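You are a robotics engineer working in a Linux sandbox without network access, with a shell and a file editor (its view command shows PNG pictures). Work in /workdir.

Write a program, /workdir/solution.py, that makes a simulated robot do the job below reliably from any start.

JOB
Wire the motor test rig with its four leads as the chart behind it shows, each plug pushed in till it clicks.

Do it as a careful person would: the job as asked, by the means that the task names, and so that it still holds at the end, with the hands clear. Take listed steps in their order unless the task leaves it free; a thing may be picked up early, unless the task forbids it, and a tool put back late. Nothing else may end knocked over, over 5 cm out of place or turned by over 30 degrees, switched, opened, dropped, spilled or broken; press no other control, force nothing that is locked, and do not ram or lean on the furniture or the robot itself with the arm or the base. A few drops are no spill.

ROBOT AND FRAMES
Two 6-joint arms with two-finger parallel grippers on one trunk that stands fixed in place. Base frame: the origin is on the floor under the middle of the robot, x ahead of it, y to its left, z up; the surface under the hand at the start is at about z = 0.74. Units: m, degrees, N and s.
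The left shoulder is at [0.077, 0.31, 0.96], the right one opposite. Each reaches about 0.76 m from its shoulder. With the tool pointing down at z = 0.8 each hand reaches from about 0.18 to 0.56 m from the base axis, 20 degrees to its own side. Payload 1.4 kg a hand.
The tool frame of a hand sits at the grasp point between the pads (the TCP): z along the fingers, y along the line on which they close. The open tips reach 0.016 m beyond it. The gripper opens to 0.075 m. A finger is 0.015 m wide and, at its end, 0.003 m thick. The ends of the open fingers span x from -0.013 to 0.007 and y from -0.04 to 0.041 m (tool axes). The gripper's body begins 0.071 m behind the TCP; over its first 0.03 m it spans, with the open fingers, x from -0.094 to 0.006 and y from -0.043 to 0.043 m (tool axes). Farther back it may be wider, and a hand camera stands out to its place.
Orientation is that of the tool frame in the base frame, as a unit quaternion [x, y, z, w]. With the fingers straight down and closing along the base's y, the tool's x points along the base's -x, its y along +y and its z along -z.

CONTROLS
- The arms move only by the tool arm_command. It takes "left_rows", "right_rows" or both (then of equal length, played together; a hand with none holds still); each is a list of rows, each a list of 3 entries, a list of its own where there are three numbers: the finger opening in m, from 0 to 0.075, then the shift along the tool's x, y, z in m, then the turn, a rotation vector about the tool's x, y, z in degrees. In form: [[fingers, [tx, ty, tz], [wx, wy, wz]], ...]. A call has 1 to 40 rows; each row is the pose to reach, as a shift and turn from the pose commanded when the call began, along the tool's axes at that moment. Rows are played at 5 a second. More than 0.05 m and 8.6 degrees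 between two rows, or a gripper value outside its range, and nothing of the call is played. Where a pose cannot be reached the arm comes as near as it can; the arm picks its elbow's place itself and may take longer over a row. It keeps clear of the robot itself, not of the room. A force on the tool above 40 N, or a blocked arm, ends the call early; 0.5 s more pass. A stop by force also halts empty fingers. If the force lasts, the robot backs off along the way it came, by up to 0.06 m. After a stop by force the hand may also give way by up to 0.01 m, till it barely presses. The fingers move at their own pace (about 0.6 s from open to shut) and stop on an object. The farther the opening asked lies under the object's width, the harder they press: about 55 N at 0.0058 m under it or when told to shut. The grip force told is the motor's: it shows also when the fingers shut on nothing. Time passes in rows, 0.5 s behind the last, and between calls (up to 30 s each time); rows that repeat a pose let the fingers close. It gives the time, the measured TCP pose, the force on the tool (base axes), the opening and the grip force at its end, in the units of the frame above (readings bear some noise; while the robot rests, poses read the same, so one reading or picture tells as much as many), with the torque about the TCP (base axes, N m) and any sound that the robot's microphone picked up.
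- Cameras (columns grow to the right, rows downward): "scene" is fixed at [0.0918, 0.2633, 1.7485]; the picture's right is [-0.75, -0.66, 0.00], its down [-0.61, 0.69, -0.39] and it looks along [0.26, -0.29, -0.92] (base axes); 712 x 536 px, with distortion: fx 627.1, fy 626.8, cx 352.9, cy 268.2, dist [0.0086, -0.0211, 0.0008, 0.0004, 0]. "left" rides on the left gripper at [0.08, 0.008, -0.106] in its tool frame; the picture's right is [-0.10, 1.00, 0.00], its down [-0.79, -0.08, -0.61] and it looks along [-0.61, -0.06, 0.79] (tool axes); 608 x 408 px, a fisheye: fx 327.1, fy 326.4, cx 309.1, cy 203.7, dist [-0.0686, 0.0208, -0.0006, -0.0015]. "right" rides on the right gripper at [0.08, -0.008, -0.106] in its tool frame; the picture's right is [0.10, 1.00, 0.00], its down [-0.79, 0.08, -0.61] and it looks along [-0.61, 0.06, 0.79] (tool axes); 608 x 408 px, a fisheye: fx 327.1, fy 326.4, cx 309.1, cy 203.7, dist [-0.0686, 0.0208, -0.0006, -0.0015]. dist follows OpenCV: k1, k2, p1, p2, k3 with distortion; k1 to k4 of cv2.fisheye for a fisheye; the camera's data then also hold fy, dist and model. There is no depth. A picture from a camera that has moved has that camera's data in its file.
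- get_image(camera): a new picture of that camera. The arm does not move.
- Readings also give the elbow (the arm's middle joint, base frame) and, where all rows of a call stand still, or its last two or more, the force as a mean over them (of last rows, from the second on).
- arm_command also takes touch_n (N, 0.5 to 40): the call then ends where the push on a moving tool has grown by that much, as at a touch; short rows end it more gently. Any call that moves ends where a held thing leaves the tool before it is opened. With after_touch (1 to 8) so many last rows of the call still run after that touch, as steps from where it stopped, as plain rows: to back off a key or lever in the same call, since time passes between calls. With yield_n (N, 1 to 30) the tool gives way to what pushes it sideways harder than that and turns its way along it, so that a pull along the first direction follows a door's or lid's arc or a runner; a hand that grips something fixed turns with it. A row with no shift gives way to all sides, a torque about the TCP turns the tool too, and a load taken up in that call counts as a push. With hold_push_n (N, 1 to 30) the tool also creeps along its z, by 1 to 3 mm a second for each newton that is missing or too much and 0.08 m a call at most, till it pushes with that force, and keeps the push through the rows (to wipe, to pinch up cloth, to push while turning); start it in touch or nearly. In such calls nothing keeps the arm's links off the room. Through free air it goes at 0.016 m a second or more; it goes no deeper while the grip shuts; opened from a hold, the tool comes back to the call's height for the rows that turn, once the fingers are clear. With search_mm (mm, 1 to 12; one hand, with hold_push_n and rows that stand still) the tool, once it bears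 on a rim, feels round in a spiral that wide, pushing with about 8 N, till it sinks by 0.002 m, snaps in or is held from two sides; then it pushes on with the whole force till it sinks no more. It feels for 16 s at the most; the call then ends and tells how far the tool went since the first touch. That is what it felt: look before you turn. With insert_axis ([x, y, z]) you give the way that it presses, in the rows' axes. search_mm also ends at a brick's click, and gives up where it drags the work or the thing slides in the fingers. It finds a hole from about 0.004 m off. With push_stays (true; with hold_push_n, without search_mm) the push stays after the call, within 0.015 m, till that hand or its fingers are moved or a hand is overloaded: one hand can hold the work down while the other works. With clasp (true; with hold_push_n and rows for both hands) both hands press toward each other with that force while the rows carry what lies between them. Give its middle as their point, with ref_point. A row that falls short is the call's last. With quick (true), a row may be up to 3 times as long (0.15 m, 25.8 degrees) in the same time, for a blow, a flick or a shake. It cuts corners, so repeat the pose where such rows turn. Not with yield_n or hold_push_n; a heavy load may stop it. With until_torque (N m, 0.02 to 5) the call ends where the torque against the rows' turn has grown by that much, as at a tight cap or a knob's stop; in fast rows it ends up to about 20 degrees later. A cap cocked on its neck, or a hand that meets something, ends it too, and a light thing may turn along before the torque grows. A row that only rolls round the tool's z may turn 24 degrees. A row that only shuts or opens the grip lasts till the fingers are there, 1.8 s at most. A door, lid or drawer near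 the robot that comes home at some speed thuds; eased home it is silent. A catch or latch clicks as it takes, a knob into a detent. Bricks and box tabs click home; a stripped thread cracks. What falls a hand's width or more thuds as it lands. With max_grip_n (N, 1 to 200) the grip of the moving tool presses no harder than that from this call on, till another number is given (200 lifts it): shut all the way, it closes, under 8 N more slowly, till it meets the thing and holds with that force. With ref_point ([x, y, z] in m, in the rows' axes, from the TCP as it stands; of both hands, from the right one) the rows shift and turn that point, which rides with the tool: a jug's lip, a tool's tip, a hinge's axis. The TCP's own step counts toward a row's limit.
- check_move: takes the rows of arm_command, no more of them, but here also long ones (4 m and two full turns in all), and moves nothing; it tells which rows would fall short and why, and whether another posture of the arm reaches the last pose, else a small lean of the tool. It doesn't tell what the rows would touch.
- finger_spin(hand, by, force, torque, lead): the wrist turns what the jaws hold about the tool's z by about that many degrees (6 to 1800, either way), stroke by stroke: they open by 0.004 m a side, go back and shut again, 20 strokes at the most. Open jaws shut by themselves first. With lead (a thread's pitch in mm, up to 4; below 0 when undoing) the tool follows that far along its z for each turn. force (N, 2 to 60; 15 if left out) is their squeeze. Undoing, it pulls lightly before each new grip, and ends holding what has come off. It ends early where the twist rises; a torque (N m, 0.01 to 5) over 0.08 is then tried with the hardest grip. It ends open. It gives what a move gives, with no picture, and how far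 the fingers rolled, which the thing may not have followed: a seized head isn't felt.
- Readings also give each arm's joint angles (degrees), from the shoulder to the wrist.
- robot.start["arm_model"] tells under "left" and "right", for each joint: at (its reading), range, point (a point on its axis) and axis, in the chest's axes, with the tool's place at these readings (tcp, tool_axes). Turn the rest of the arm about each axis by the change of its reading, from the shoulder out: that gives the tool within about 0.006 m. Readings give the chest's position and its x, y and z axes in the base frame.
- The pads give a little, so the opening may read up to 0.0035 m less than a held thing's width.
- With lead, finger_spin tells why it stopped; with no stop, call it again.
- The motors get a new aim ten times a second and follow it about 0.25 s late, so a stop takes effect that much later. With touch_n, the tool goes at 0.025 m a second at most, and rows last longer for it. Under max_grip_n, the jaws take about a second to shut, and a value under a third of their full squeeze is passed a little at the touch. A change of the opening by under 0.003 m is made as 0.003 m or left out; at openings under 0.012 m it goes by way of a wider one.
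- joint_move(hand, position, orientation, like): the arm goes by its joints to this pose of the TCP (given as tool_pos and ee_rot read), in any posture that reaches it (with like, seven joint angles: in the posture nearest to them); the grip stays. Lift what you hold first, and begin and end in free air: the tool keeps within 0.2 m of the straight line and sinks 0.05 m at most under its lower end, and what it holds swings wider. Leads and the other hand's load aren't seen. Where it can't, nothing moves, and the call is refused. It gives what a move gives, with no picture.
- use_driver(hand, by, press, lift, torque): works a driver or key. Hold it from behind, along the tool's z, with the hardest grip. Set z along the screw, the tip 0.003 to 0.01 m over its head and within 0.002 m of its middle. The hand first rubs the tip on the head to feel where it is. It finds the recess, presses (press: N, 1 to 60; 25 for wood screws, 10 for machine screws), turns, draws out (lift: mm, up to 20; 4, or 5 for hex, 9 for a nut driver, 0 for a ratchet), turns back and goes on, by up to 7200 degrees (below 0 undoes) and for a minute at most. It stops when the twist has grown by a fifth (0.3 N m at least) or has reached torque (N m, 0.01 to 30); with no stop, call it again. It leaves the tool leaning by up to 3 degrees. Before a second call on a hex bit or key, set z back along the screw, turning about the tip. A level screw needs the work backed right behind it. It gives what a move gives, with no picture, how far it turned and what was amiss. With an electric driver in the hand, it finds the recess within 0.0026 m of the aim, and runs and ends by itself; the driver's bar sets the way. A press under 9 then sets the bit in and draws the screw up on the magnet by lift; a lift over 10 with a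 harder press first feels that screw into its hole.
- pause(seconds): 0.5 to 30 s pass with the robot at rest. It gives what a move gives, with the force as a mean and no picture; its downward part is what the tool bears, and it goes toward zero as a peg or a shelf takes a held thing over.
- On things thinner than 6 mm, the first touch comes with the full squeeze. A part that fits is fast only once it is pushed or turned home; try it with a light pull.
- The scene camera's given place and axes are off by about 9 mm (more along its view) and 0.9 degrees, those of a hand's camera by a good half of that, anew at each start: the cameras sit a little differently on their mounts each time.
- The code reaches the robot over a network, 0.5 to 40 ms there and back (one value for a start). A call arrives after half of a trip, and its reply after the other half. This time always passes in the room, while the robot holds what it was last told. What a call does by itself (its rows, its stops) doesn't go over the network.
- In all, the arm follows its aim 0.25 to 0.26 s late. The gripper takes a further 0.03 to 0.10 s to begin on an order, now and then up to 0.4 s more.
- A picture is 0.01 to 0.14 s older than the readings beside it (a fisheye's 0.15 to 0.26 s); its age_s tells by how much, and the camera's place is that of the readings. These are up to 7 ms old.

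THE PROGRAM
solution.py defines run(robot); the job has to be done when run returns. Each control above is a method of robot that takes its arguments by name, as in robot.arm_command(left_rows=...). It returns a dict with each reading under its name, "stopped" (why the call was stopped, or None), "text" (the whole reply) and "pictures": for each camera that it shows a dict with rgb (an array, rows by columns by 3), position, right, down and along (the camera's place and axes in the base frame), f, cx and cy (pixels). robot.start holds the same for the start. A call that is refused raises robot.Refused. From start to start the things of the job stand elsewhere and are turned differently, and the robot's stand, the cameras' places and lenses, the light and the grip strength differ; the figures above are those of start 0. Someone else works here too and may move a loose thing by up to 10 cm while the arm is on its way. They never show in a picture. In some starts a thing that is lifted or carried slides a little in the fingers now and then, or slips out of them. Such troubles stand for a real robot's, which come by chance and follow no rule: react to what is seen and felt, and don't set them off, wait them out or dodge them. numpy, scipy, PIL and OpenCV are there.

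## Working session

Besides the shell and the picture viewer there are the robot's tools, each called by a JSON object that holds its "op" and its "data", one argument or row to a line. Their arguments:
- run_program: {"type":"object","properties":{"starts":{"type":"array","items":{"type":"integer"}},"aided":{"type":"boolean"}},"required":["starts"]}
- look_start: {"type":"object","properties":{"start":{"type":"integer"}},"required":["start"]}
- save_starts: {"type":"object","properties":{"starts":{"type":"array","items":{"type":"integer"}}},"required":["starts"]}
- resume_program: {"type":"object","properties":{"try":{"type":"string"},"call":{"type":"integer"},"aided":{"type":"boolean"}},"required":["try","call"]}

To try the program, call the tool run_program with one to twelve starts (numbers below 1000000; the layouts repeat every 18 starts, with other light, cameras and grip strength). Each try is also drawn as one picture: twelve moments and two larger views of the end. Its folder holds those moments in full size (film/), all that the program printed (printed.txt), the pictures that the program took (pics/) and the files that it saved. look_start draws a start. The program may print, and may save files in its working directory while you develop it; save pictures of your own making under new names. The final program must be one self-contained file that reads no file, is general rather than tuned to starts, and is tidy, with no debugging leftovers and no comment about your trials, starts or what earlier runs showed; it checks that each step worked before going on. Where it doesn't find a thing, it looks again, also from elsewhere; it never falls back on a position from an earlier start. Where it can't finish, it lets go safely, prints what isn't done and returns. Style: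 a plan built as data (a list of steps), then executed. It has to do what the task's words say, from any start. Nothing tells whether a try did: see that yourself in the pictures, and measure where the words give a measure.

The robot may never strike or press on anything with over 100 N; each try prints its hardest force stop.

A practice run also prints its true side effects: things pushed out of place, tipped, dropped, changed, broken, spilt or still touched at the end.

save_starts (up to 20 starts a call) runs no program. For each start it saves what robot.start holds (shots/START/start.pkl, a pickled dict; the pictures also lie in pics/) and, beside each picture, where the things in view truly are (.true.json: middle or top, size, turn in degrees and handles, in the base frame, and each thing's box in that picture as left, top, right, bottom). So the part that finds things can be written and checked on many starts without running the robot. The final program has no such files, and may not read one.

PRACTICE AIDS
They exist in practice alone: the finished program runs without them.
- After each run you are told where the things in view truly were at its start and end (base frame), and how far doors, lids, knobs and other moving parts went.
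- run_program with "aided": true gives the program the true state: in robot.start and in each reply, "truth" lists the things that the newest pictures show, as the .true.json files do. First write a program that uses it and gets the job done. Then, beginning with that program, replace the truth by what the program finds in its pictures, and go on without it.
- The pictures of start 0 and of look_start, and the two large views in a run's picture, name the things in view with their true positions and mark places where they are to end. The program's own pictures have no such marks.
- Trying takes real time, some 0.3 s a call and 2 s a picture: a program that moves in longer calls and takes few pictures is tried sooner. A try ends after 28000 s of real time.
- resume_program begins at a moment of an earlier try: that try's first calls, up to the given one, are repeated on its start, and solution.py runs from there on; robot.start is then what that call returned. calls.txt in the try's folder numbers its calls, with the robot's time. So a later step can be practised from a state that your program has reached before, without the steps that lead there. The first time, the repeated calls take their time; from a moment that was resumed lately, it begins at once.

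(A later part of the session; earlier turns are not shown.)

{"op": "look_start", "data": {
  "start": 12
}}

```text
time: 0.0
left_tool_pos: [0.2735, 0.4462, 0.9827]
left_ee_rot: [-0.007, 1.0, 0.004, -0.006]
left_ft_force: [0.5, 0.0, -0.7]
left_wrist_torque: [0.04, 0.0, 0.02]
left_opening: 0.0749
left_gripper_force: 0.0
left_joint angles: [-29.2, 5.6, 0.0, 98.3, 76.5, 90.8, -28.4]
left_elbow: [0.0999, 0.322, 1.2229]
right_tool_pos: [0.3014, -0.1396, 0.9856]
right_ee_rot: [-0.008, 1.0, 0.006, -0.001]
right_ft_force: [-0.7, -0.4, 1.1]
right_wrist_torque: [0.06, -0.01, 0.0]
right_opening: 0.0749
right_gripper_force: 0.1
right_joint angles: [29.1, 11.9, 0.0, 90.1, 77.7, 89.4, 28.3]
right_elbow: [0.125, -0.2638, 1.2179]
chest position: [-0.0, -0.0, 0.9599]
chest axes: [[1.0, 0.0, 0.0], [0.0, 1.0, 0.0], [0.0, 0.0, 1.0]]
pictures: runs/002_start12/pics/000_scene.png, runs/002_start12/pics/000_right.png, runs/002_start12/pics/000_left.png
```

```bash
cd /workdir; python3 -c "
import cv2, numpy as np
im=cv2.imread('shots/12/pics/000_scene.png')
cv2.imwrite('view/a.png',cv2.resize(im[200:536,200:650],None,fx=3.5,fy=3.5,interpolation=cv2.INTER_CUBIC))
ims=[cv2.imread(f'shots/{i}/pics/000_{c}.png') for i in (2,4,13) for c in ('left','right')]
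cv2.imwrite('view/b.png',np.vstack([np.hstack(ims[0::2]),np.hstack(ims[1::2])]))
"
```

```text
(no output)
```

View /workdir/view/a.png

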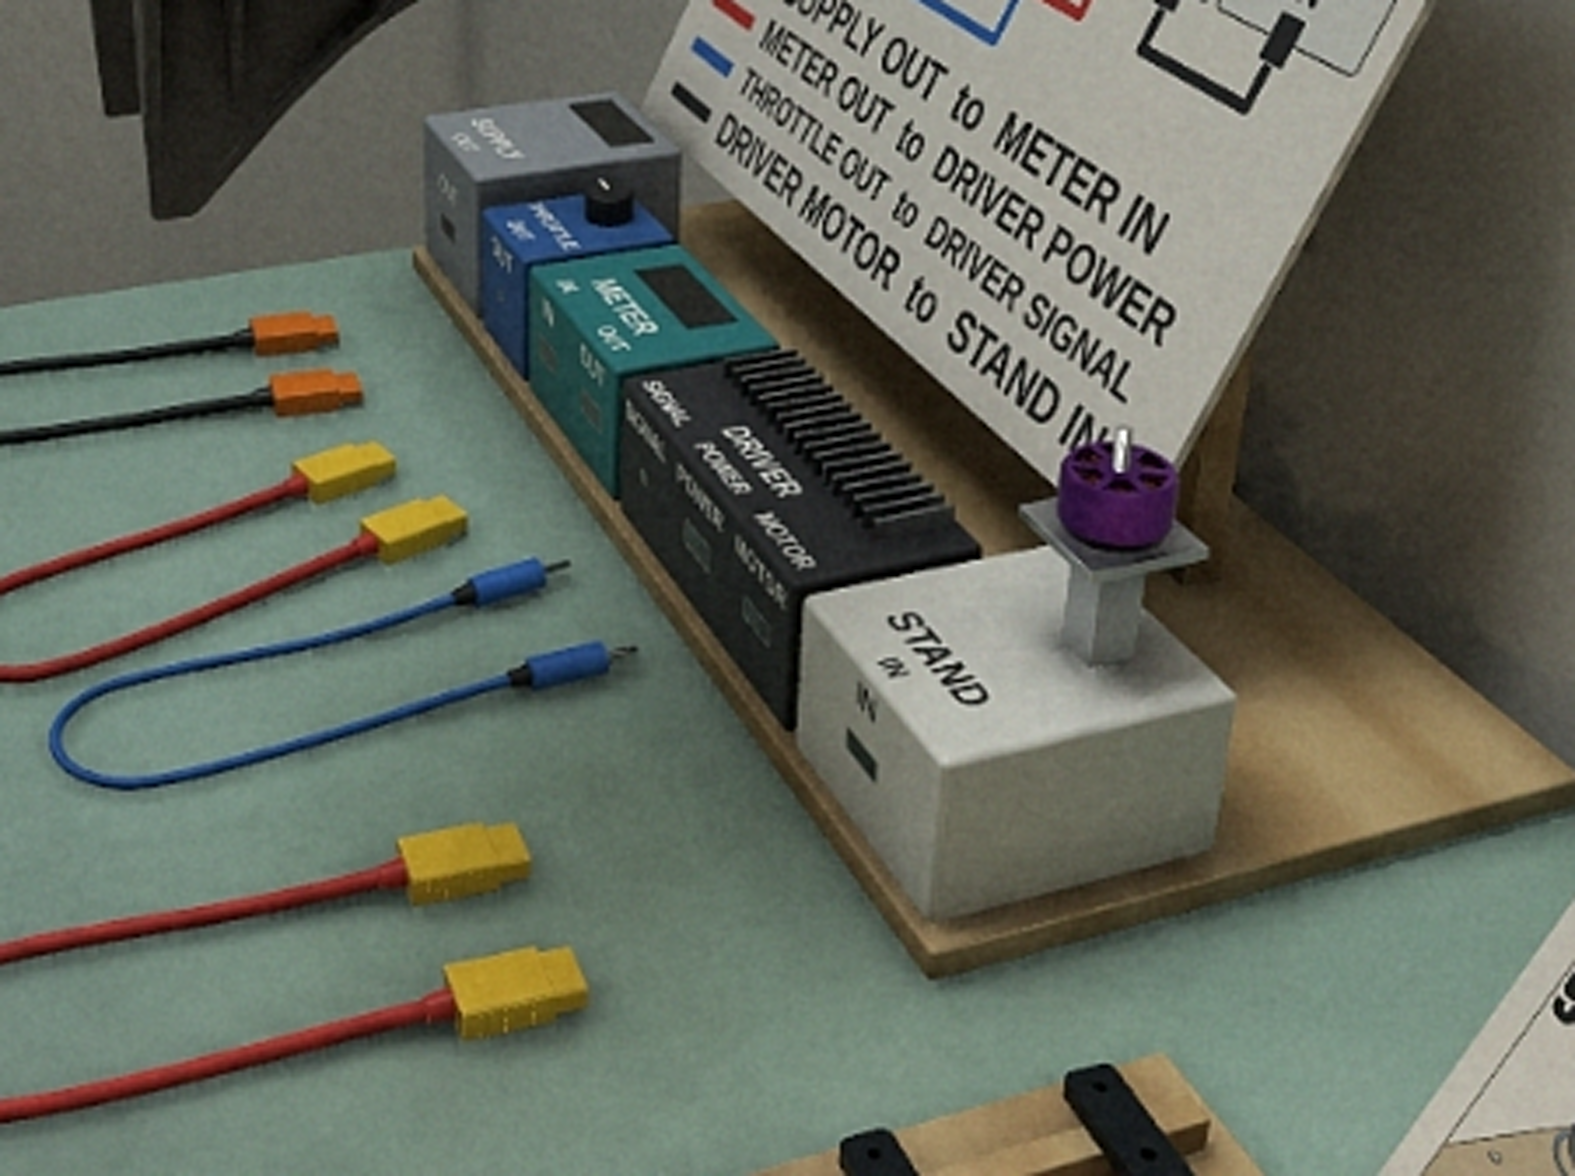

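View /workdir/view/b.png

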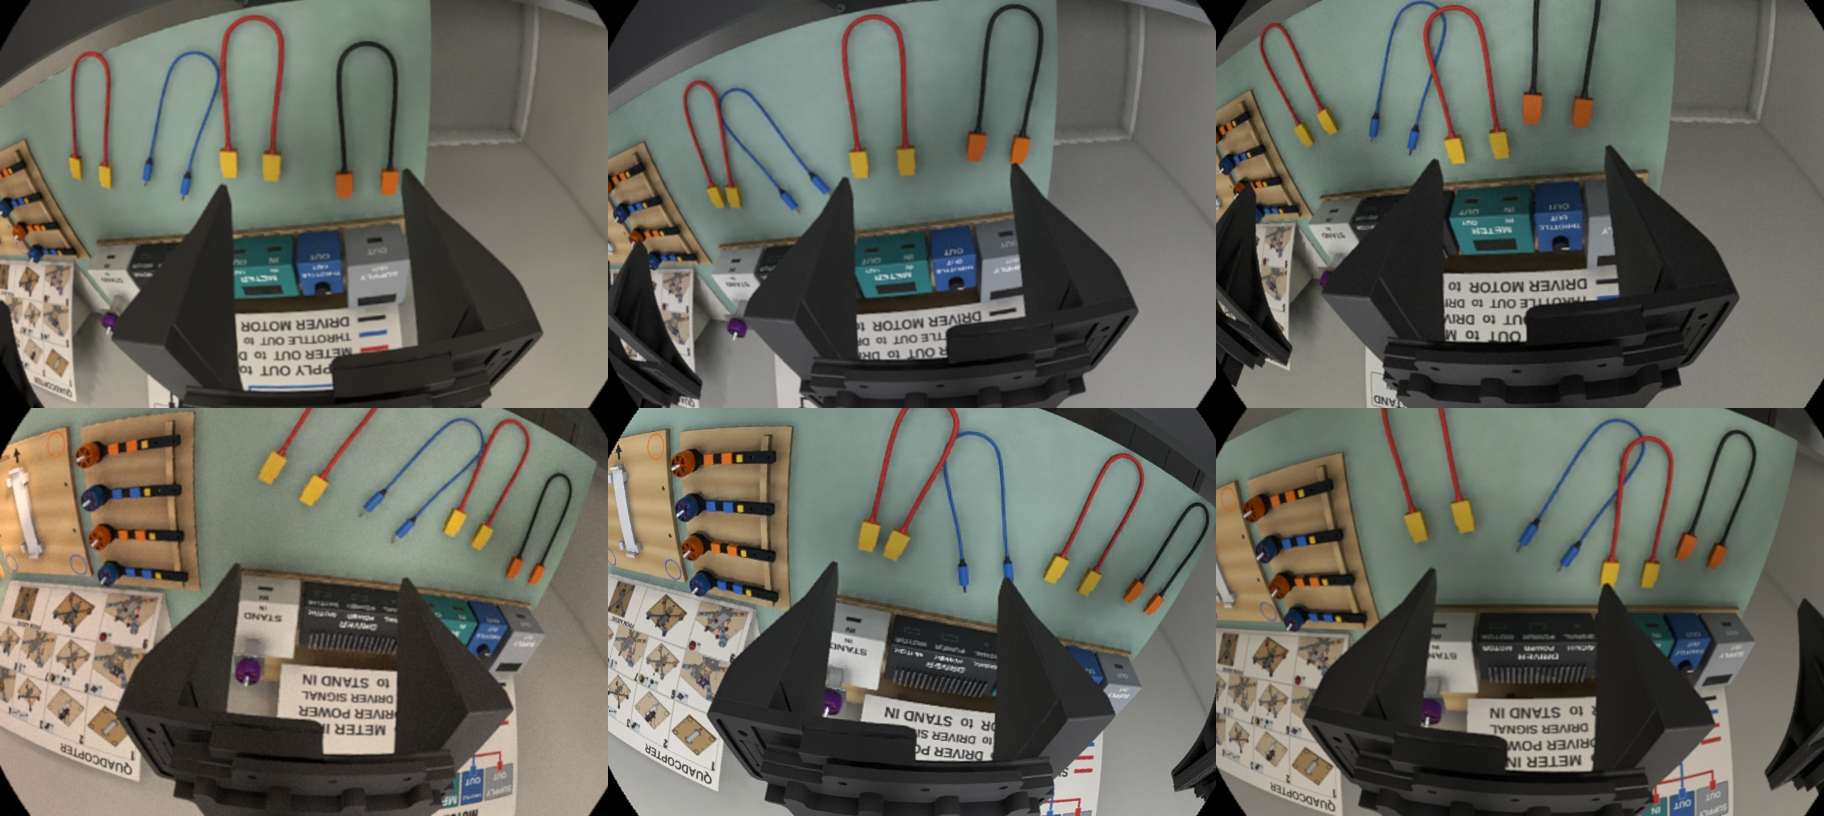

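```bash
cd /workdir; mkdir -p dev; cat > dev/cam.py <<'EOF'
import numpy as np, cv2, pickle, json
def cam_R(p): return np.array([p['right'],p['down'],p['along']],float).T
def rays_cam(p,uv):
    uv=np.asarray(uv,float).reshape(-1,1,2)
    K=np.array([[p['f'],0,p['cx']],[0,p['fy'],p['cy']],[0,0,1.]])
    if p['model']=='fisheye': n=cv2.fisheye.undistortPoints(uv,K,np.array(p['dist'],float))
    else: n=cv2.undistortPoints(uv,K,np.array(p['dist'],float))
    n=n.reshape(-1,2); d=np.c_[n,np.ones(len(n))]
    return d/np.linalg.norm(d,axis=1,keepdims=True)
def on_z(p,uv,z):
    d=rays_cam(p,uv)@cam_R(p).T; o=np.array(p['position'])
    return o+d*((z-o[2])/d[:,2])[:,None]
def proj_cam(p,X):
    X=np.asarray(X,float).reshape(-1,3); k=p['dist']
    if p['model']=='fisheye':
        r=np.hypot(X[:,0],X[:,1])+1e-12; t=np.arctan2(r,X[:,2]); t2=t*t
        s=t*(1+t2*(k[0]+t2*(k[1]+t2*(k[2]+t2*k[3]))))/r
        x,y=X[:,0]*s,X[:,1]*s
    else:
        a,b=X[:,0]/X[:,2],X[:,1]/X[:,2]; r2=a*a+b*b; g=1+r2*(k[0]+r2*(k[1]+r2*k[4]))
        x=a*g+2*k[2]*a*b+k[3]*(r2+2*a*a); y=b*g+k[2]*(r2+2*b*b)+2*k[3]*a*b
    return np.c_[p['f']*x+p['cx'],p['fy']*y+p['cy']]
def proj(p,X): return proj_cam(p,(np.asarray(X,float).reshape(-1,3)-p['position'])@cam_R(p))
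def ortho(p,z,x0=0.1,x1=0.8,y0=-0.5,y1=0.45,res=0.001):
    xs=np.arange(x1,x0,-res); ys=np.arange(y1,y0,-res)
    X,Y=np.meshgrid(xs,ys,indexing='ij')
    uv=proj(p,np.c_[X.ravel(),Y.ravel(),np.full(X.size,z)]).reshape(*X.shape,2).astype(np.float32)
    return cv2.remap(p['rgb'],uv[...,0],uv[...,1],cv2.INTER_CUBIC)
def start(i): return pickle.load(open(f'/workdir/shots/{i}/start.pkl','rb'))
EOF
cd dev; python3 -c "
from cam import *
ims=[]
for i in (0,3,8,12):
    s=start(i); im=ortho(s['pictures']['scene'],0.745)[...,::-1].copy()
    for x in np.arange(0.2,0.8,0.1):
        r=int(round((0.8-x)*1000)); cv2.line(im,(0,r),(950,r),(255,255,0),1); cv2.putText(im,f'{x:.1f}',(0,r),0,0.5,(0,255,255))
    for y in np.arange(-0.4,0.45,0.1):
        c=int(round((0.45-y)*1000)); cv2.line(im,(c,0),(c,700),(255,255,0),1); cv2.putText(im,f'{y:.1f}',(c,15),0,0.5,(0,255,255))
    ims.append(im)
cv2.imwrite('../view/a.png',np.vstack([np.hstack(ims[:2]),np.hstack(ims[2:])]))
"
```

```text
(no output)
```

View /workdir/view/a.png

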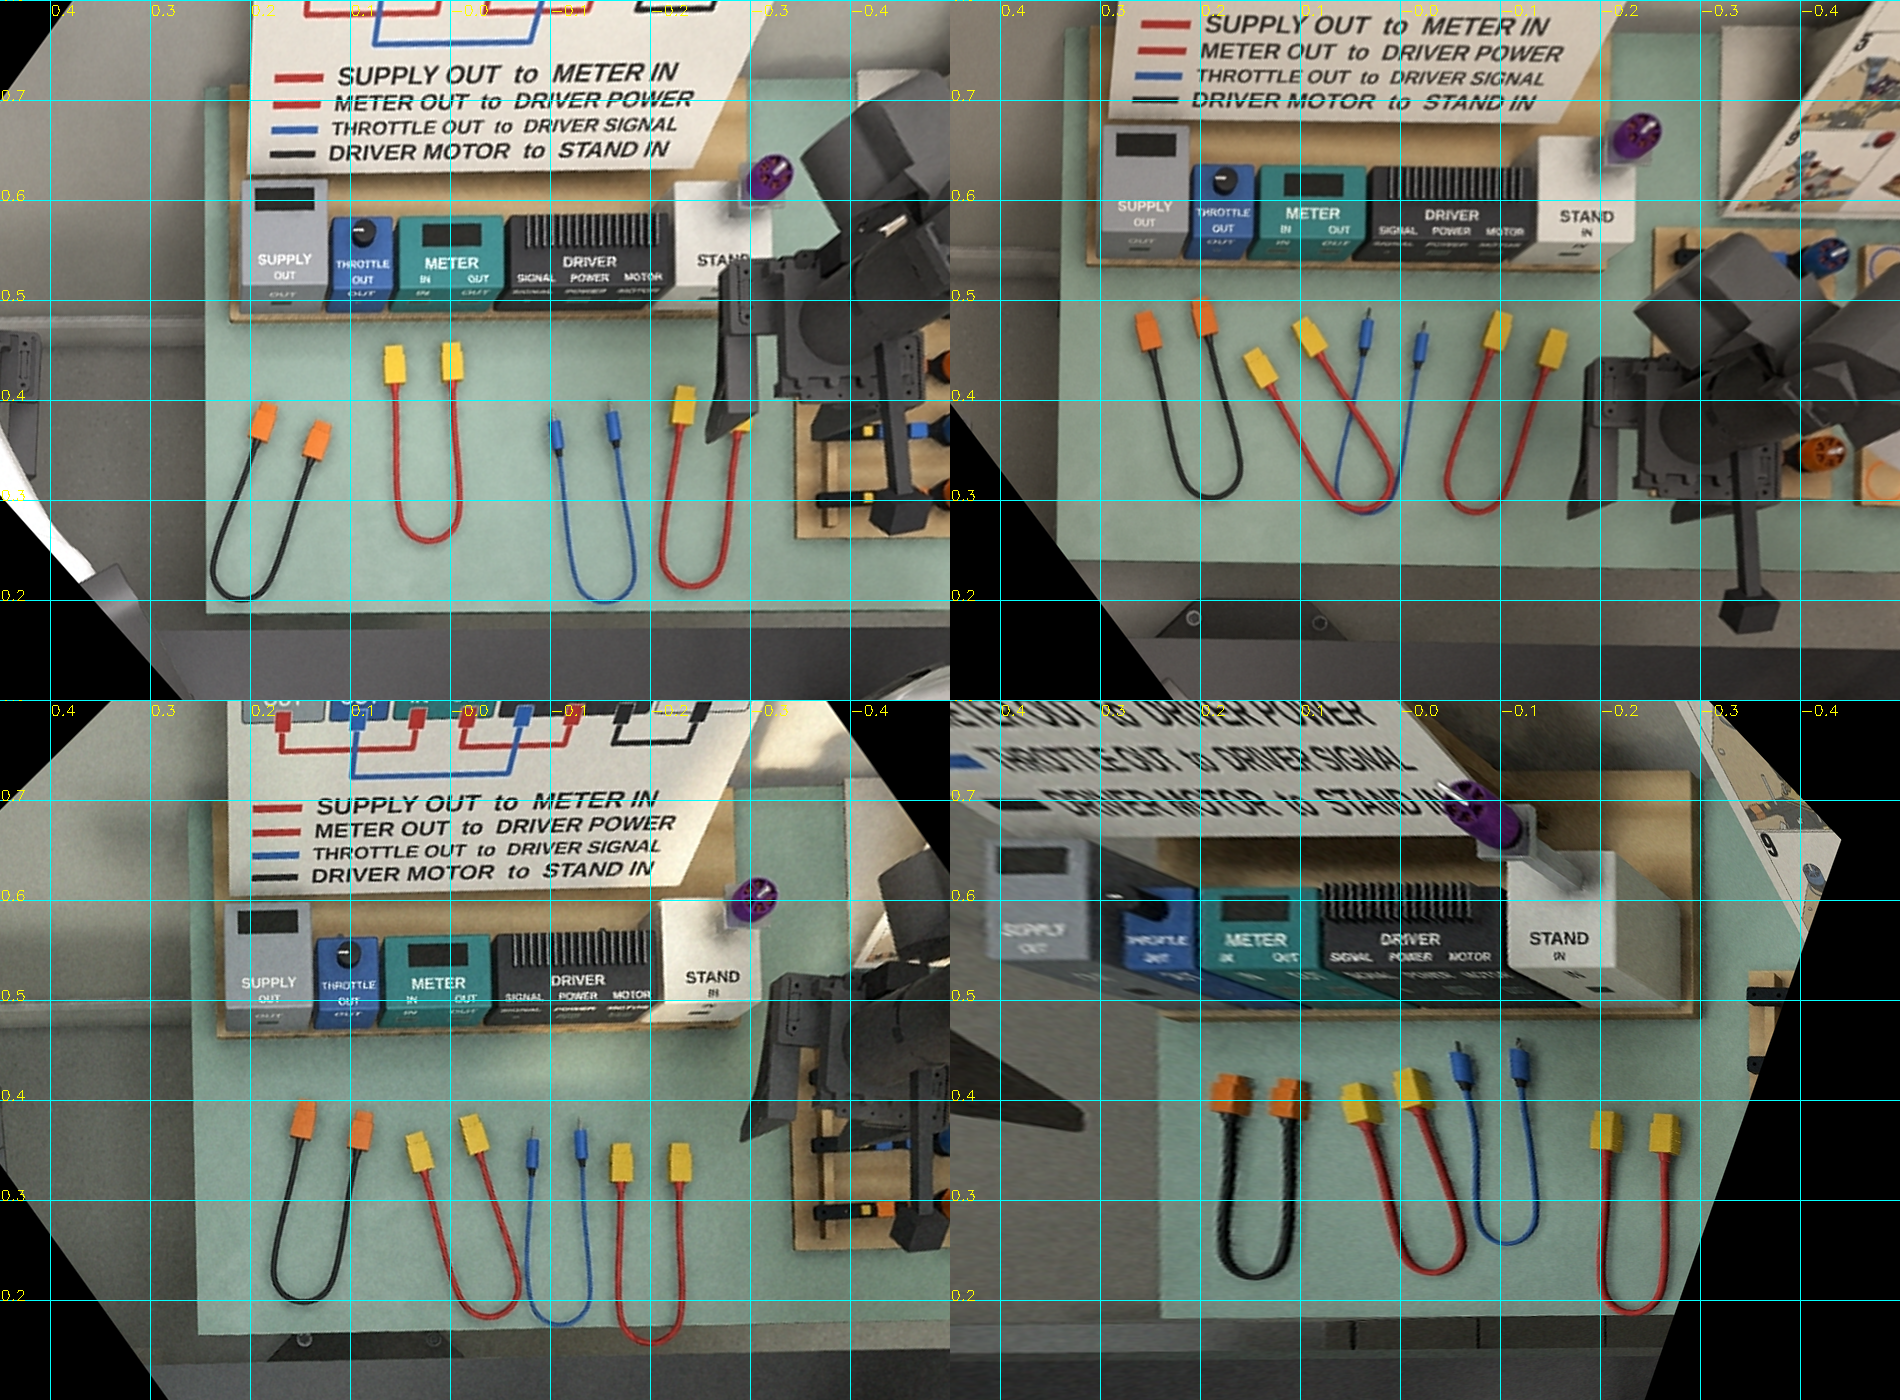

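```bash
cd /workdir; cat > solution.py <<'EOF'
import numpy as np, pickle, os, time, sys
from scipy.spatial.transform import Rotation as Rot

LOG=[]
def tool_R(pitch,yaw=0.0,roll=0.0):
    return (Rot.from_euler('z',yaw,degrees=True)*Rot.from_euler('x',roll,degrees=True)*Rot.from_euler('y',180-pitch,degrees=True)).as_matrix()
class Arm:
    def __init__(s,robot,side):
        s.robot=robot; s.side=side; s.read(robot.start); s.cp=s.p.copy(); s.cR=s.R.copy(); s.grip=0.075
    def read(s,r):
        s.r=r; s.p=np.array(r[s.side+'_tool_pos']); s.R=Rot.from_quat(r[s.side+'_ee_rot']).as_matrix()
    def rows(s,p,R,grip,step=0.035,astep=7,hold=0):
        d=s.cR.T@(p-s.cp); w=Rot.from_matrix(s.cR.T@R).as_rotvec(degrees=True)
        n=int(max(1,np.ceil(np.linalg.norm(d)/step),np.ceil(np.linalg.norm(w)/astep)))
        return [[grip,list(d*min(k,n)/n),list(w*min(k,n)/n)] for k in range(1,n+1+hold)]
    def go(s,p,R,grip=None,step=0.035,hold=0,**kw):
        p=np.array(p,float)
        if grip is not None: s.grip=grip
        r=s.robot.arm_command(**{s.side+'_rows':s.rows(p,R,s.grip,step,hold=hold)},**kw)
        s.cp,s.cR=p,R; s.read(r)
        print(s.side,'t',r['time'],'cmd',p.round(4),'err',((s.p-p)*1000).round(1),Rot.from_matrix(s.R@R.T).as_rotvec(degrees=True).round(2),'F',r[s.side+'_ft_force'],r['stopped'],list(r['pictures']),r[s.side+'_joint angles'])
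        return r
    def pic(s,tag):
        r=s.robot.get_image(camera=s.side); s.read(r)
        LOG.append(dict(tag=tag,side=s.side,r=r)); return r
def run(robot):
    print(os.getcwd(),os.path.exists('/workdir/dev/cam.py'),sys.version)
    L,R=Arm(robot,'left'),Arm(robot,'right')
    r=R.go([0.36,-0.24,0.90],tool_R(30)); print(r['text']); print({k:v for k,v in r.items() if k not in('text','pictures')})
    R.pic('high')
    for y in (-0.24,-0.17,-0.12,-0.07,-0.015,0.035):
        R.go([0.44,y,0.795],tool_R(30)); R.pic('sock')
    R.go([0.36,-0.05,0.85],tool_R(30)); R.pic('mid')
    R.go([0.37,-0.094,0.79],tool_R(30)); R.pic('blue')
    R.go([0.37,-0.094,0.79],tool_R(0)); R.pic('blue')
    R.go([0.36,-0.221,0.79],tool_R(0)); R.pic('red')
    R.go([0.39,-0.221,0.775],tool_R(30)); R.pic('red')
    R.go([0.36,-0.25,0.92],tool_R(30))
    L.go([0.33,0.3,0.95],tool_R(15))
    L.go([0.36,0.1,0.90],tool_R(30)); L.pic('high')
    for y in (0.17,0.095,0.035,-0.015):
        L.go([0.44,y,0.795],tool_R(30)); L.pic('sock')
    L.go([0.36,0.147,0.775],tool_R(30)); L.pic('black')
    L.go([0.34,0.147,0.79],tool_R(0)); L.pic('black')
    L.go([0.36,0.147,0.79],tool_R(0,80)); L.pic('black')
    L.go([0.36,0.2,0.9],tool_R(0,0))
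    pickle.dump(LOG,open('log.pkl','wb'))
EOF
```

```text
(no output)
```

{"op": "run_program", "data": {
  "starts": [0],
  "aided": true
}}

```text
start 0: the program crashed; ended at 2 s after 2 calls; force stops 0; side effects: none; picture: runs/003_start0/film.png
truly, at the start (base frame, m): red lead middle [0.333, 0.035, 0.743]; red lead plug middle [0.436, 0.068, 0.745], turned -87.0 degrees; red lead plug middle [0.438, 0.01, 0.745], turned -87.0 degrees; red lead middle [0.285, -0.237, 0.743]; red lead plug middle [0.392, -0.221, 0.745], turned -97.0 degrees; red lead plug middle [0.385, -0.279, 0.745], turned -97.0 degrees; blue lead middle [0.269, -0.138, 0.743]; blue lead plug middle [0.37, -0.094, 0.746], turned -82.0 degrees; blue lead plug middle [0.379, -0.152, 0.746], turned -82.0 degrees; black lead middle [0.272, 0.209, 0.743]; black lead plug middle [0.38, 0.202, 0.745], turned -110.0 degrees; black lead plug middle [0.361, 0.147, 0.745], turned -109.0 degrees; arm board middle [0.397, -0.425, 0.748], turned -90.0 degrees; orange motor arm middle [0.3, -0.423, 0.771], turned -88.0 degrees; blue motor arm middle [0.365, -0.423, 0.771], turned -89.0 degrees; orange motor arm middle [0.429, -0.423, 0.771], turned -91.0 degrees
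truly, at the end (base frame, m): red lead middle [0.333, 0.035, 0.743]; red lead plug middle [0.436, 0.068, 0.745], turned -87.0 degrees; red lead plug middle [0.438, 0.01, 0.745], turned -87.0 degrees; red lead middle [0.285, -0.237, 0.743]; red lead plug middle [0.392, -0.221, 0.745], turned -97.0 degrees; red lead plug middle [0.385, -0.279, 0.745], turned -97.0 degrees; blue lead middle [0.269, -0.138, 0.743]; blue lead plug middle [0.37, -0.094, 0.746], turned -82.0 degrees; blue lead plug middle [0.379, -0.152, 0.746], turned -82.0 degrees; black lead middle [0.272, 0.209, 0.743]; black lead plug middle [0.38, 0.202, 0.745], turned -110.0 degrees; black lead plug middle [0.361, 0.147, 0.745], turned -109.0 degrees; arm board middle [0.397, -0.425, 0.748], turned -90.0 degrees; blue motor arm middle [0.365, -0.423, 0.771], turned -89.0 degrees; orange motor arm middle [0.3, -0.423, 0.771], turned -88.0 degrees; orange motor arm middle [0.429, -0.423, 0.771], turned -91.0 degrees
e': 'red lead plug', 'centre': [0.392, -0.221, 0.745], 'size': [0.021, 0.011, 0.046], 'yaw': -97.0, 'tilt': 90, 'foot_top_z': [0.74, 0.751]}, {'name': 'red lead plug', 'centre': [0.385, -0.279, 0.745], 'size': [0.021, 0.011, 0.046], 'yaw': -97.0, 'tilt': 90, 'foot_top_z': [0.74, 0.751]}, {'name': 'blue lead', 'centre': [0.269, -0.138, 0.743], 'corners': [[0.347, -0.098, 0.746], [0.204, -0.128, 0.742], [0.209, -0.167, 0.742], [0.355, -0.155, 0.746]], 'top_z': 0.746}, {'name': 'blue lead plug', 'centre': [0.37, -0.094, 0.746], 'size': [0.012, 0.012, 0.05], 'yaw': -82.0, 'tilt': 90, 'foot_top_z': [0.74, 0.752]}, {'name': 'blue lead plug', 'centre': [0.379, -0.152, 0.746], 'size': [0.012, 0.012, 0.05], 'yaw': -82.0, 'tilt': 90, 'foot_top_z': [0.74, 0.752]}, {'name': 'black lead', 'centre': [0.272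, 0.209, 0.743], 'corners': [[0.222, 0.251, 0.743], [0.207, 0.209, 0.743], [0.34, 0.155, 0.745], [0.359, 0.209, 0.745]], 'top_z': 0.745}, {'name': 'black lead plug', 'centre': [0.38, 0.202, 0.745], 'size': [0.021, 0.011, 0.046], 'yaw': -110.0, 'tilt': 90, 'foot_top_z': [0.74, 0.751]}, {'name': 'black lead plug', 'centre': [0.361, 0.147, 0.745], 'size': [0.021, 0.011, 0.046], 'yaw': -109.0, 'tilt': 90, 'foot_top_z': [0.74, 0.751]}, {'name': 'arm board', 'centre': [0.397, -0.425, 0.748], 'size': [0.18, 0.27, 0.017], 'yaw': -90.0, 'tilt': 0, 'foot_top_z': [0.74, 0.757]}, {'name': 'blue motor arm', 'centre': [0.365, -0.423, 0.771], 'size': [0.153, 0.034, 0.051], 'yaw': -89.0, 'tilt': 0, 'foot_top_z': [0.746, 0.797]}, {'name': 'orange motor arm', 'centre': [0.3, -0.423, 0.771], 'size': [0.153, 0.034, 0.051], 'yaw': -88.0, 'tilt': 0, 'foot_top_z': [0.746, 0.797]}, {'name': 'orange motor arm', 'centre': [0.429, -0.423, 0.771], 'size': [0.153, 0.034, 0.051], 'yaw': -91.0, 'tilt': 0, 'foot_top_z': [0.746, 0.797]}]}
Traceback (most recent call last):
  File "solution.py", line 30, in run
    R.pic('high')
    ~~~~~^^^^^^^^
  File "solution.py", line 24, in pic
    r=s.robot.get_image(camera=s.side); s.read(r)
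                                        ~~~~~~^^^
  File "solution.py", line 11, in read
    s.r=r; s.p=np.array(r[s.side+'_tool_pos']); s.R=Rot.from_quat(r[s.side+'_ee_rot']).as_matrix()
                        ~^^^^^^^^^^^^^^^^^^^^
KeyError: 'right_tool_pos'
```

```bash
cd /workdir; ls -R runs/003_start0; cut -c1-900 runs/003_start0/printed.txt | head -40; cat runs/003_start0/calls.txt | cut -c1-400
```

```text
runs/003_start0:
calls.txt
film
film.png
pics
printed.txt
solution.py

runs/003_start0/film:
00_0s.png
01_0s.png
02_0s.png
03_0s.png
04_0s.png
05_0s.png
06_2s.png
07_2s.png
08_2s.png
09_2s.png
10_2s.png
11_2s.png

runs/003_start0/pics:
000_left.json
000_left.png
000_right.json
000_right.png
000_scene.json
000_scene.png
002_right.json
002_right.png
/workdir/runs/003_start0 True 3.13.15 (main, Aug  5 2026, 12:25:43) [GCC 15.3.0]
right t 1.5 cmd [ 0.36 -0.24  0.9 ] err [-13.6   1.2  -5.5] [ 0.1   4.82 -0.8 ] F [4.9, 2.0, 0.8] None [] [13.5, -5.0, 0.0, 130.2, 30.3, 96.0, 13.0]
time: 1.5
left_tool_pos: [0.2741, 0.4456, 0.9813]
left_ee_rot: [-0.005, 1.0, 0.004, -0.006]
left_ft_force: [0.1, -0.1, 0.4]
left_wrist_torque: [-0.01, -0.01, 0.03]
left_opening: 0.0749
left_gripper_force: 0.0
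left_joint angles: [-29.1, 5.6, 0.0, 98.5, 76.2, 90.7, -28.5]
left_elbow: [0.1001, 0.322, 1.2231]
right_tool_pos: [0.3464, -0.2388, 0.8945]
right_ee_rot: [0.007, 0.976, -0.001, 0.218]
right_ft_force: [4.9, 2.0, 0.8]
right_wrist_torque: [0.09, 0.11, -0.04]
right_opening: 0.0749
right_gripper_force: 0.1
right_joint angles: [13.5, -5.0, 0.0, 130.2, 30.3, 96.0, 13.0]
right_elbow: [0.0569, -0.3009, 1.2231]
right joints allow a turn about the tool's z of: [110.0, -140.0]
chest position: [0.0001, -0.0001, 0.96]
chest axes: [[1.0, 0.0, 0.0], [0.0, 1.0, 0.0], [0.0, 0.0, 1.0]]
{'stopped': None, 'time': 1.5, 'left_tool_pos': [0.2741, 0.4456, 0.9813], 'left_ee_rot': [-0.005, 1.0, 0.004, -0.006], 'left_ft_force': [0.1, -0.1, 0.4], 'left_wrist_torque': [-0.01, -0.01, 0.03], 'left_opening': 0.0749, 'left_gripper_force': 0.0, 'left_joint angles': [-29.1, 5.6, 0.0, 98.5, 76.2, 90.7, -28.5], 'left_elbow': [0.1001, 0.322, 1.2231], 'right_tool_pos': [0.3464, -0.2388, 0.8945], 'right_ee_rot': [0.007, 0.976, -0.001, 0.218], 'right_ft_force': [4.9, 2.0, 0.8], 'right_wrist_torque': [0.09, 0.11, -0.04], 'right_opening': 0.0749, 'right_gripper_force': 0.1, 'right_joint angles': [13.5, -5.0, 0.0, 130.2, 30.3, 96.0, 13.0], 'right_elbow': [0.0569, -0.3009, 1.2231], "right joints allow a turn about the tool's z of": [110.0, -140.0], 'chest position': [0.0001, -0.0001, 0.96], 'chest axes': [[1.0, 0.0, 0.0], [0.0, 1.0, 0.0], [0.0, 0.0, 1.0]], 'truth': [{'name': 'red lead', 'centre'
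Traceback (most recent call last):
  File "solution.py", line 30, in run
    R.pic('high')
    ~~~~~^^^^^^^^
  File "solution.py", line 24, in pic
    r=s.robot.get_image(camera=s.side); s.read(r)
                                        ~~~~~~^^^
  File "solution.py", line 11, in read
    s.r=r; s.p=np.array(r[s.side+'_tool_pos']); s.R=Rot.from_quat(r[s.side+'_ee_rot']).as_matrix()
                        ~^^^^^^^^^^^^^^^^^^^^
KeyError: 'right_tool_pos'
1 1.5 s arm_command
2 1.5 s get_image
```

```bash
cd /workdir; python3 - <<'EOF'
s=open('solution.py').read()
s=s.replace("r=s.robot.get_image(camera=s.side); s.read(r)\n        LOG.append(dict(tag=tag,side=s.side,r=r)); return r",
"r=s.robot.get_image(camera=s.side)\n        LOG.append(dict(tag=tag,side=s.side,r=r,state=s.r)); return r")
s=s.replace("; print(r['text']); print({k:v for k,v in r.items() if k not in('text','pictures')})","")
s=s.replace("    R.pic('high')","    print(R.pic('high')['text'])\n    for k in range(3): R.go([0.36,-0.24,0.90],tool_R(30),hold=2)")
s=s.replace("0.44,y,0.795","0.435,y,0.80").replace("0.221,0.775","0.221,0.785").replace("0.147,0.775","0.147,0.785")
open('solution.py','w').write(s)
EOF
```

```text
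(no output)
```

{"op": "run_program", "data": {
  "starts": [0]
}}

```text
start 0: the program ran to its end; ended at 36 s after 46 calls; force stops 0; side effects: none; picture: runs/004_start0/film.png
truly, at the start (base frame, m): red lead middle [0.333, 0.035, 0.743]; red lead plug middle [0.436, 0.068, 0.745], turned -87.0 degrees; red lead plug middle [0.438, 0.01, 0.745], turned -87.0 degrees; red lead middle [0.285, -0.237, 0.743]; red lead plug middle [0.392, -0.221, 0.745], turned -97.0 degrees; red lead plug middle [0.385, -0.279, 0.745], turned -97.0 degrees; blue lead middle [0.269, -0.138, 0.743]; blue lead plug middle [0.37, -0.094, 0.746], turned -82.0 degrees; blue lead plug middle [0.379, -0.152, 0.746], turned -82.0 degrees; black lead middle [0.272, 0.209, 0.743]; black lead plug middle [0.38, 0.202, 0.745], turned -110.0 degrees; black lead plug middle [0.361, 0.147, 0.745], turned -109.0 degrees; arm board middle [0.397, -0.425, 0.748], turned -90.0 degrees; orange motor arm middle [0.3, -0.423, 0.771], turned -88.0 degrees; blue motor arm middle [0.365, -0.423, 0.771], turned -89.0 degrees; orange motor arm middle [0.429, -0.423, 0.771], turned -91.0 degrees
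truly, at the end (base frame, m): red lead middle [0.333, 0.035, 0.743]; red lead plug middle [0.436, 0.068, 0.745], turned -87.0 degrees; red lead plug middle [0.438, 0.01, 0.745], turned -87.0 degrees; red lead middle [0.285, -0.237, 0.743]; red lead plug middle [0.392, -0.221, 0.745], turned -97.0 degrees; red lead plug middle [0.385, -0.279, 0.745], turned -97.0 degrees; blue lead middle [0.269, -0.138, 0.743]; blue lead plug middle [0.37, -0.094, 0.746], turned -82.0 degrees; blue lead plug middle [0.379, -0.152, 0.746], turned -82.0 degrees; black lead middle [0.272, 0.209, 0.743]; black lead plug middle [0.38, 0.202, 0.745], turned -110.0 degrees; black lead plug middle [0.361, 0.147, 0.745], turned -109.0 degrees; arm board middle [0.397, -0.425, 0.748], turned -90.0 degrees; blue motor arm middle [0.365, -0.423, 0.771], turned -89.0 degrees; orange motor arm middle [0.3, -0.423, 0.771], turned -88.0 degrees; orange motor arm middle [0.429, -0.423, 0.771], turned -91.0 degrees
 cmd [0.435 0.035 0.8  ] err [ 2.1  3.8 10.1] [ 1.84 -0.99  1.56] F [-5.9, -6.2, 0.7] None [] [45.2, 45.1, 0.0, 82.9, 27.4, 109.6, 39.9]
right t 12.2 cmd [ 0.36 -0.05  0.85] err [-3.9  4.1 -4.4] [-0.54  1.29  0.69] F [3.3, 5.4, 0.7] None [] [45.0, 21.0, 0.0, 112.5, 25.4, 109.9, 40.4]
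right t 13.3 cmd [ 0.37  -0.094  0.79 ] err [-1.6 -2.9  7.1] [-0.54  0.09 -1.09] F [-1.2, 0.7, 3.0] None [] [37.9, 22.5, 0.0, 124.6, 9.1, 108.7, 34.9]
right t 14.8 cmd [ 0.37  -0.094  0.79 ] err [7.7 2.9 2.9] [ 0.34 -3.32 -0.69] F [-6.5, -3.0, 0.9] None [] [30.5, 39.5, 0.0, 94.9, 42.7, 91.4, 31.2]
right t 16.2 cmd [ 0.36  -0.221  0.79 ] err [-4.  -0.2 -5.6] [-1.15  1.72 -1.6 ] F [6.9, 1.2, -2.4] None [] [13.1, 32.4, 0.0, 110.6, 38.9, 90.6, 14.8]
right t 17.7 cmd [ 0.39  -0.221  0.785] err [-11.3  -1.7  -8.5] [ 0.34  3.76 -0.38] F [5.5, 1.3, -3.5] None [] [15.1, 19.1, 0.0, 136.2, -0.8, 96.6, 14.0]
right t 19.2 cmd [ 0.36 -0.25  0.92] err [ 5.9  1.4 -8.5] [ 0.1  -1.43 -0.8 ] F [-0.5, 1.8, -3.2] None [] [11.4, -7.5, 0.0, 130.2, 26.5, 96.2, 10.4]
left t 20.7 cmd [0.33 0.3  0.95] err [-4.2 -0.5 -2.8] [-0.56  1.9  -1.92] F [5.6, 0.1, 3.1] None [] [-0.2, -3.4, 0.0, 114.5, 55.9, 88.9, -1.9]
left t 22.4 cmd [0.36 0.1  0.9 ] err [-9.4  4.3 -7.8] [ 0.78  2.82 -2.04] F [-3.5, 3.5, -2.1] None [] [37.7, 8.3, 0.0, 117.0, 32.4, 106.0, 32.3]
left t 24.0 cmd [0.435 0.17  0.8  ] err [0.1 0.7 4.6] [0.56 0.2  1.46] F [0.7, -0.9, 2.9] None [] [21.8, 24.6, 0.0, 119.6, 8.2, 101.8, 20.1]
left t 25.1 cmd [0.435 0.095 0.8  ] err [ 1.1 -3.   4.3] [-1.25 -0.85 -1.52] F [-5.4, 4.2, 0.9] None [] [31.7, 29.9, 0.0, 111.4, 10.7, 103.9, 27.0]
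left t 26.0 cmd [0.435 0.035 0.8  ] err [ 1.8 -3.6  5.2] [-1.62 -0.99 -1.5 ] F [-5.7, 4.0, 0.4] None [] [38.6, 36.2, 0.0, 100.4, 17.0, 106.8, 33.4]
left t 27.0 cmd [ 0.435 -0.015  0.8  ] err [ 2.4 -4.9  6.9] [-1.87 -0.85 -1.45] F [-6.0, 6.2, 0.6] None [] [43.5, 42.8, 0.0, 88.0, 24.2, 108.9, 38.4]
left t 28.7 cmd [0.36  0.147 0.785] err [ -4.    5.1 -10.3] [1.87 1.87 1.45] F [3.2, -3.2, -2.6] None [] [31.1, 20.6, 0.0, 134.6, 1.4, 106.1, 28.6]
left t 30.2 cmd [0.34  0.147 0.79 ] err [ 7.7 -1.5  0.7] [ 0.23 -3.09  0.57] F [-5.7, 2.5, 1.2] None [] [25.6, 30.7, 0.0, 110.7, 35.9, 91.6, 26.2]
left t 33.2 cmd [0.36  0.147 0.79 ] err [-4.3  1.  -6.8] [ 1.26  1.35 -2.66] F [5.3, -2.3, -1.8] None [] [20.1, 28.0, 0.0, 117.7, 35.9, 90.8, 97.4]
left t 36.1 cmd [0.36 0.2  0.9 ] err [ -1.5  -0.8 -12.5] [1.15 1.03 2.06] F [0.8, -0.7, -3.2] None [] [16.5, 22.7, 0.0, 98.7, 59.9, 90.8, 18.7]
```

```bash
cd /workdir; head -12 runs/004_start0/printed.txt | cut -c1-300; python3 -c "
import pickle,cv2,numpy as np
L=pickle.load(open('runs/004_start0/log.pkl','rb'))
print(L[0]['r'].keys(), {k:v for k,v in L[0]['r']['pictures']['right'].items() if k!='rgb'})
ims=[e['r']['pictures'][e['side']]['rgb'][::-1,::-1,::-1].copy() for e in L]
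for k,i in enumerate(ims): cv2.putText(i,str(k),(10,30),0,1,(0,255,255),2)
print(len(ims))
cv2.imwrite('view/a.png',np.vstack([np.hstack(ims[k:k+3]) for k in (0,3,6,9)]))
ims.append(ims[0]*0)
cv2.imwrite('view/b.png',np.vstack([np.hstack(ims[k:k+3]) for k in (12,15,18)]))
"
```

```text
/workdir/runs/004_start0 True 3.13.15 (main, Aug  5 2026, 12:25:43) [GCC 15.3.0]
right t 1.5 cmd [ 0.36 -0.24  0.9 ] err [-14.6   1.   -7.2] [ 0.07  5.04 -0.69] F [5.4, 2.0, -0.1] None [] [13.5, -4.8, 0.0, 130.3, 30.3, 96.0, 13.0]
taken
right t 2.7 cmd [ 0.36 -0.24  0.9 ] err [-0.1  3.4 -1.6] [0.55 1.18 0.15] F [4.5, 2.2, 0.5] None [] [13.5, -5.2, 0.0, 130.4, 26.6, 96.0, 12.1]
right t 3.8 cmd [ 0.36 -0.24  0.9 ] err [-0.1  3.3 -1.6] [0.47 1.18 0.01] F [5.3, 1.3, 1.0] None [] [13.4, -5.2, 0.0, 130.5, 26.6, 96.0, 12.0]
right t 4.9 cmd [ 0.36 -0.24  0.9 ] err [-0.2  3.3 -1.7] [0.47 1.18 0.01] F [5.6, 2.9, 0.9] None [] [13.4, -5.2, 0.0, 130.5, 26.5, 96.0, 12.0]
right t 6.2 cmd [ 0.435 -0.24   0.8  ] err [-14.5  -2.8  -1.9] [-0.58  2.23 -0.51] F [-5.8, 0.1, 0.1] None [] [10.5, 20.5, 0.0, 127.4, 4.9, 95.7, 9.5]
right t 7.1 cmd [ 0.435 -0.17   0.8  ] err [4.6 6.  6.2] [ 1.02 -1.1   2.41] F [-6.4, -1.5, 1.2] None [] [21.6, 24.3, 0.0, 120.3, 5.4, 98.9, 17.0]
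right t 8.1 cmd [ 0.435 -0.12   0.8  ] err [0.4 4.4 5.3] [ 1.16 -0.74  1.85] F [-6.1, -2.6, 1.7] None [] [28.7, 27.6, 0.0, 115.0, 9.0, 102.5, 24.0]
right t 9.0 cmd [ 0.435 -0.07   0.8  ] err [1.1 2.  6.1] [ 1.3  -0.74  1.77] F [-6.7, -4.6, 1.5] None [] [34.6, 32.1, 0.0, 107.2, 13.6, 105.2, 29.6]
right t 9.9 cmd [ 0.435 -0.015  0.8  ] err [1.6 5.2 6.9] [ 1.78 -0.99  1.78] F [-5.2, -5.4, 1.2] None [] [40.8, 38.5, 0.0, 95.6, 19.9, 107.7, 35.3]
right t 10.8 cmd [0.435 0.035 0.8  ] err [ 2.1  3.8 10.1] [ 1.84 -0.99  1.56] F [-5.9, -6.2, 0.7] None [] [45.2, 45.1, 0.0, 82.9, 27.4, 109.6, 39.9]
dict_keys(['stopped', 'text', 'taken', 'pictures']) {'position': array([ 0.2295, -0.2452,  0.9549]), 'right': array([-0.0755,  0.9964, -0.0409]), 'down': array([0.4544, 0.0709, 0.8879]), 'along': array([ 0.8876,  0.0484, -0.4581]), 'f': 327.1, 'cx': 309.1, 'cy': 203.7, 'fy': 326.4, 'dist': array([-0.0686,  0.0208, -0.0006, -0.0015]), 'model': 'fisheye', 'age_s': 0.193}
20
```

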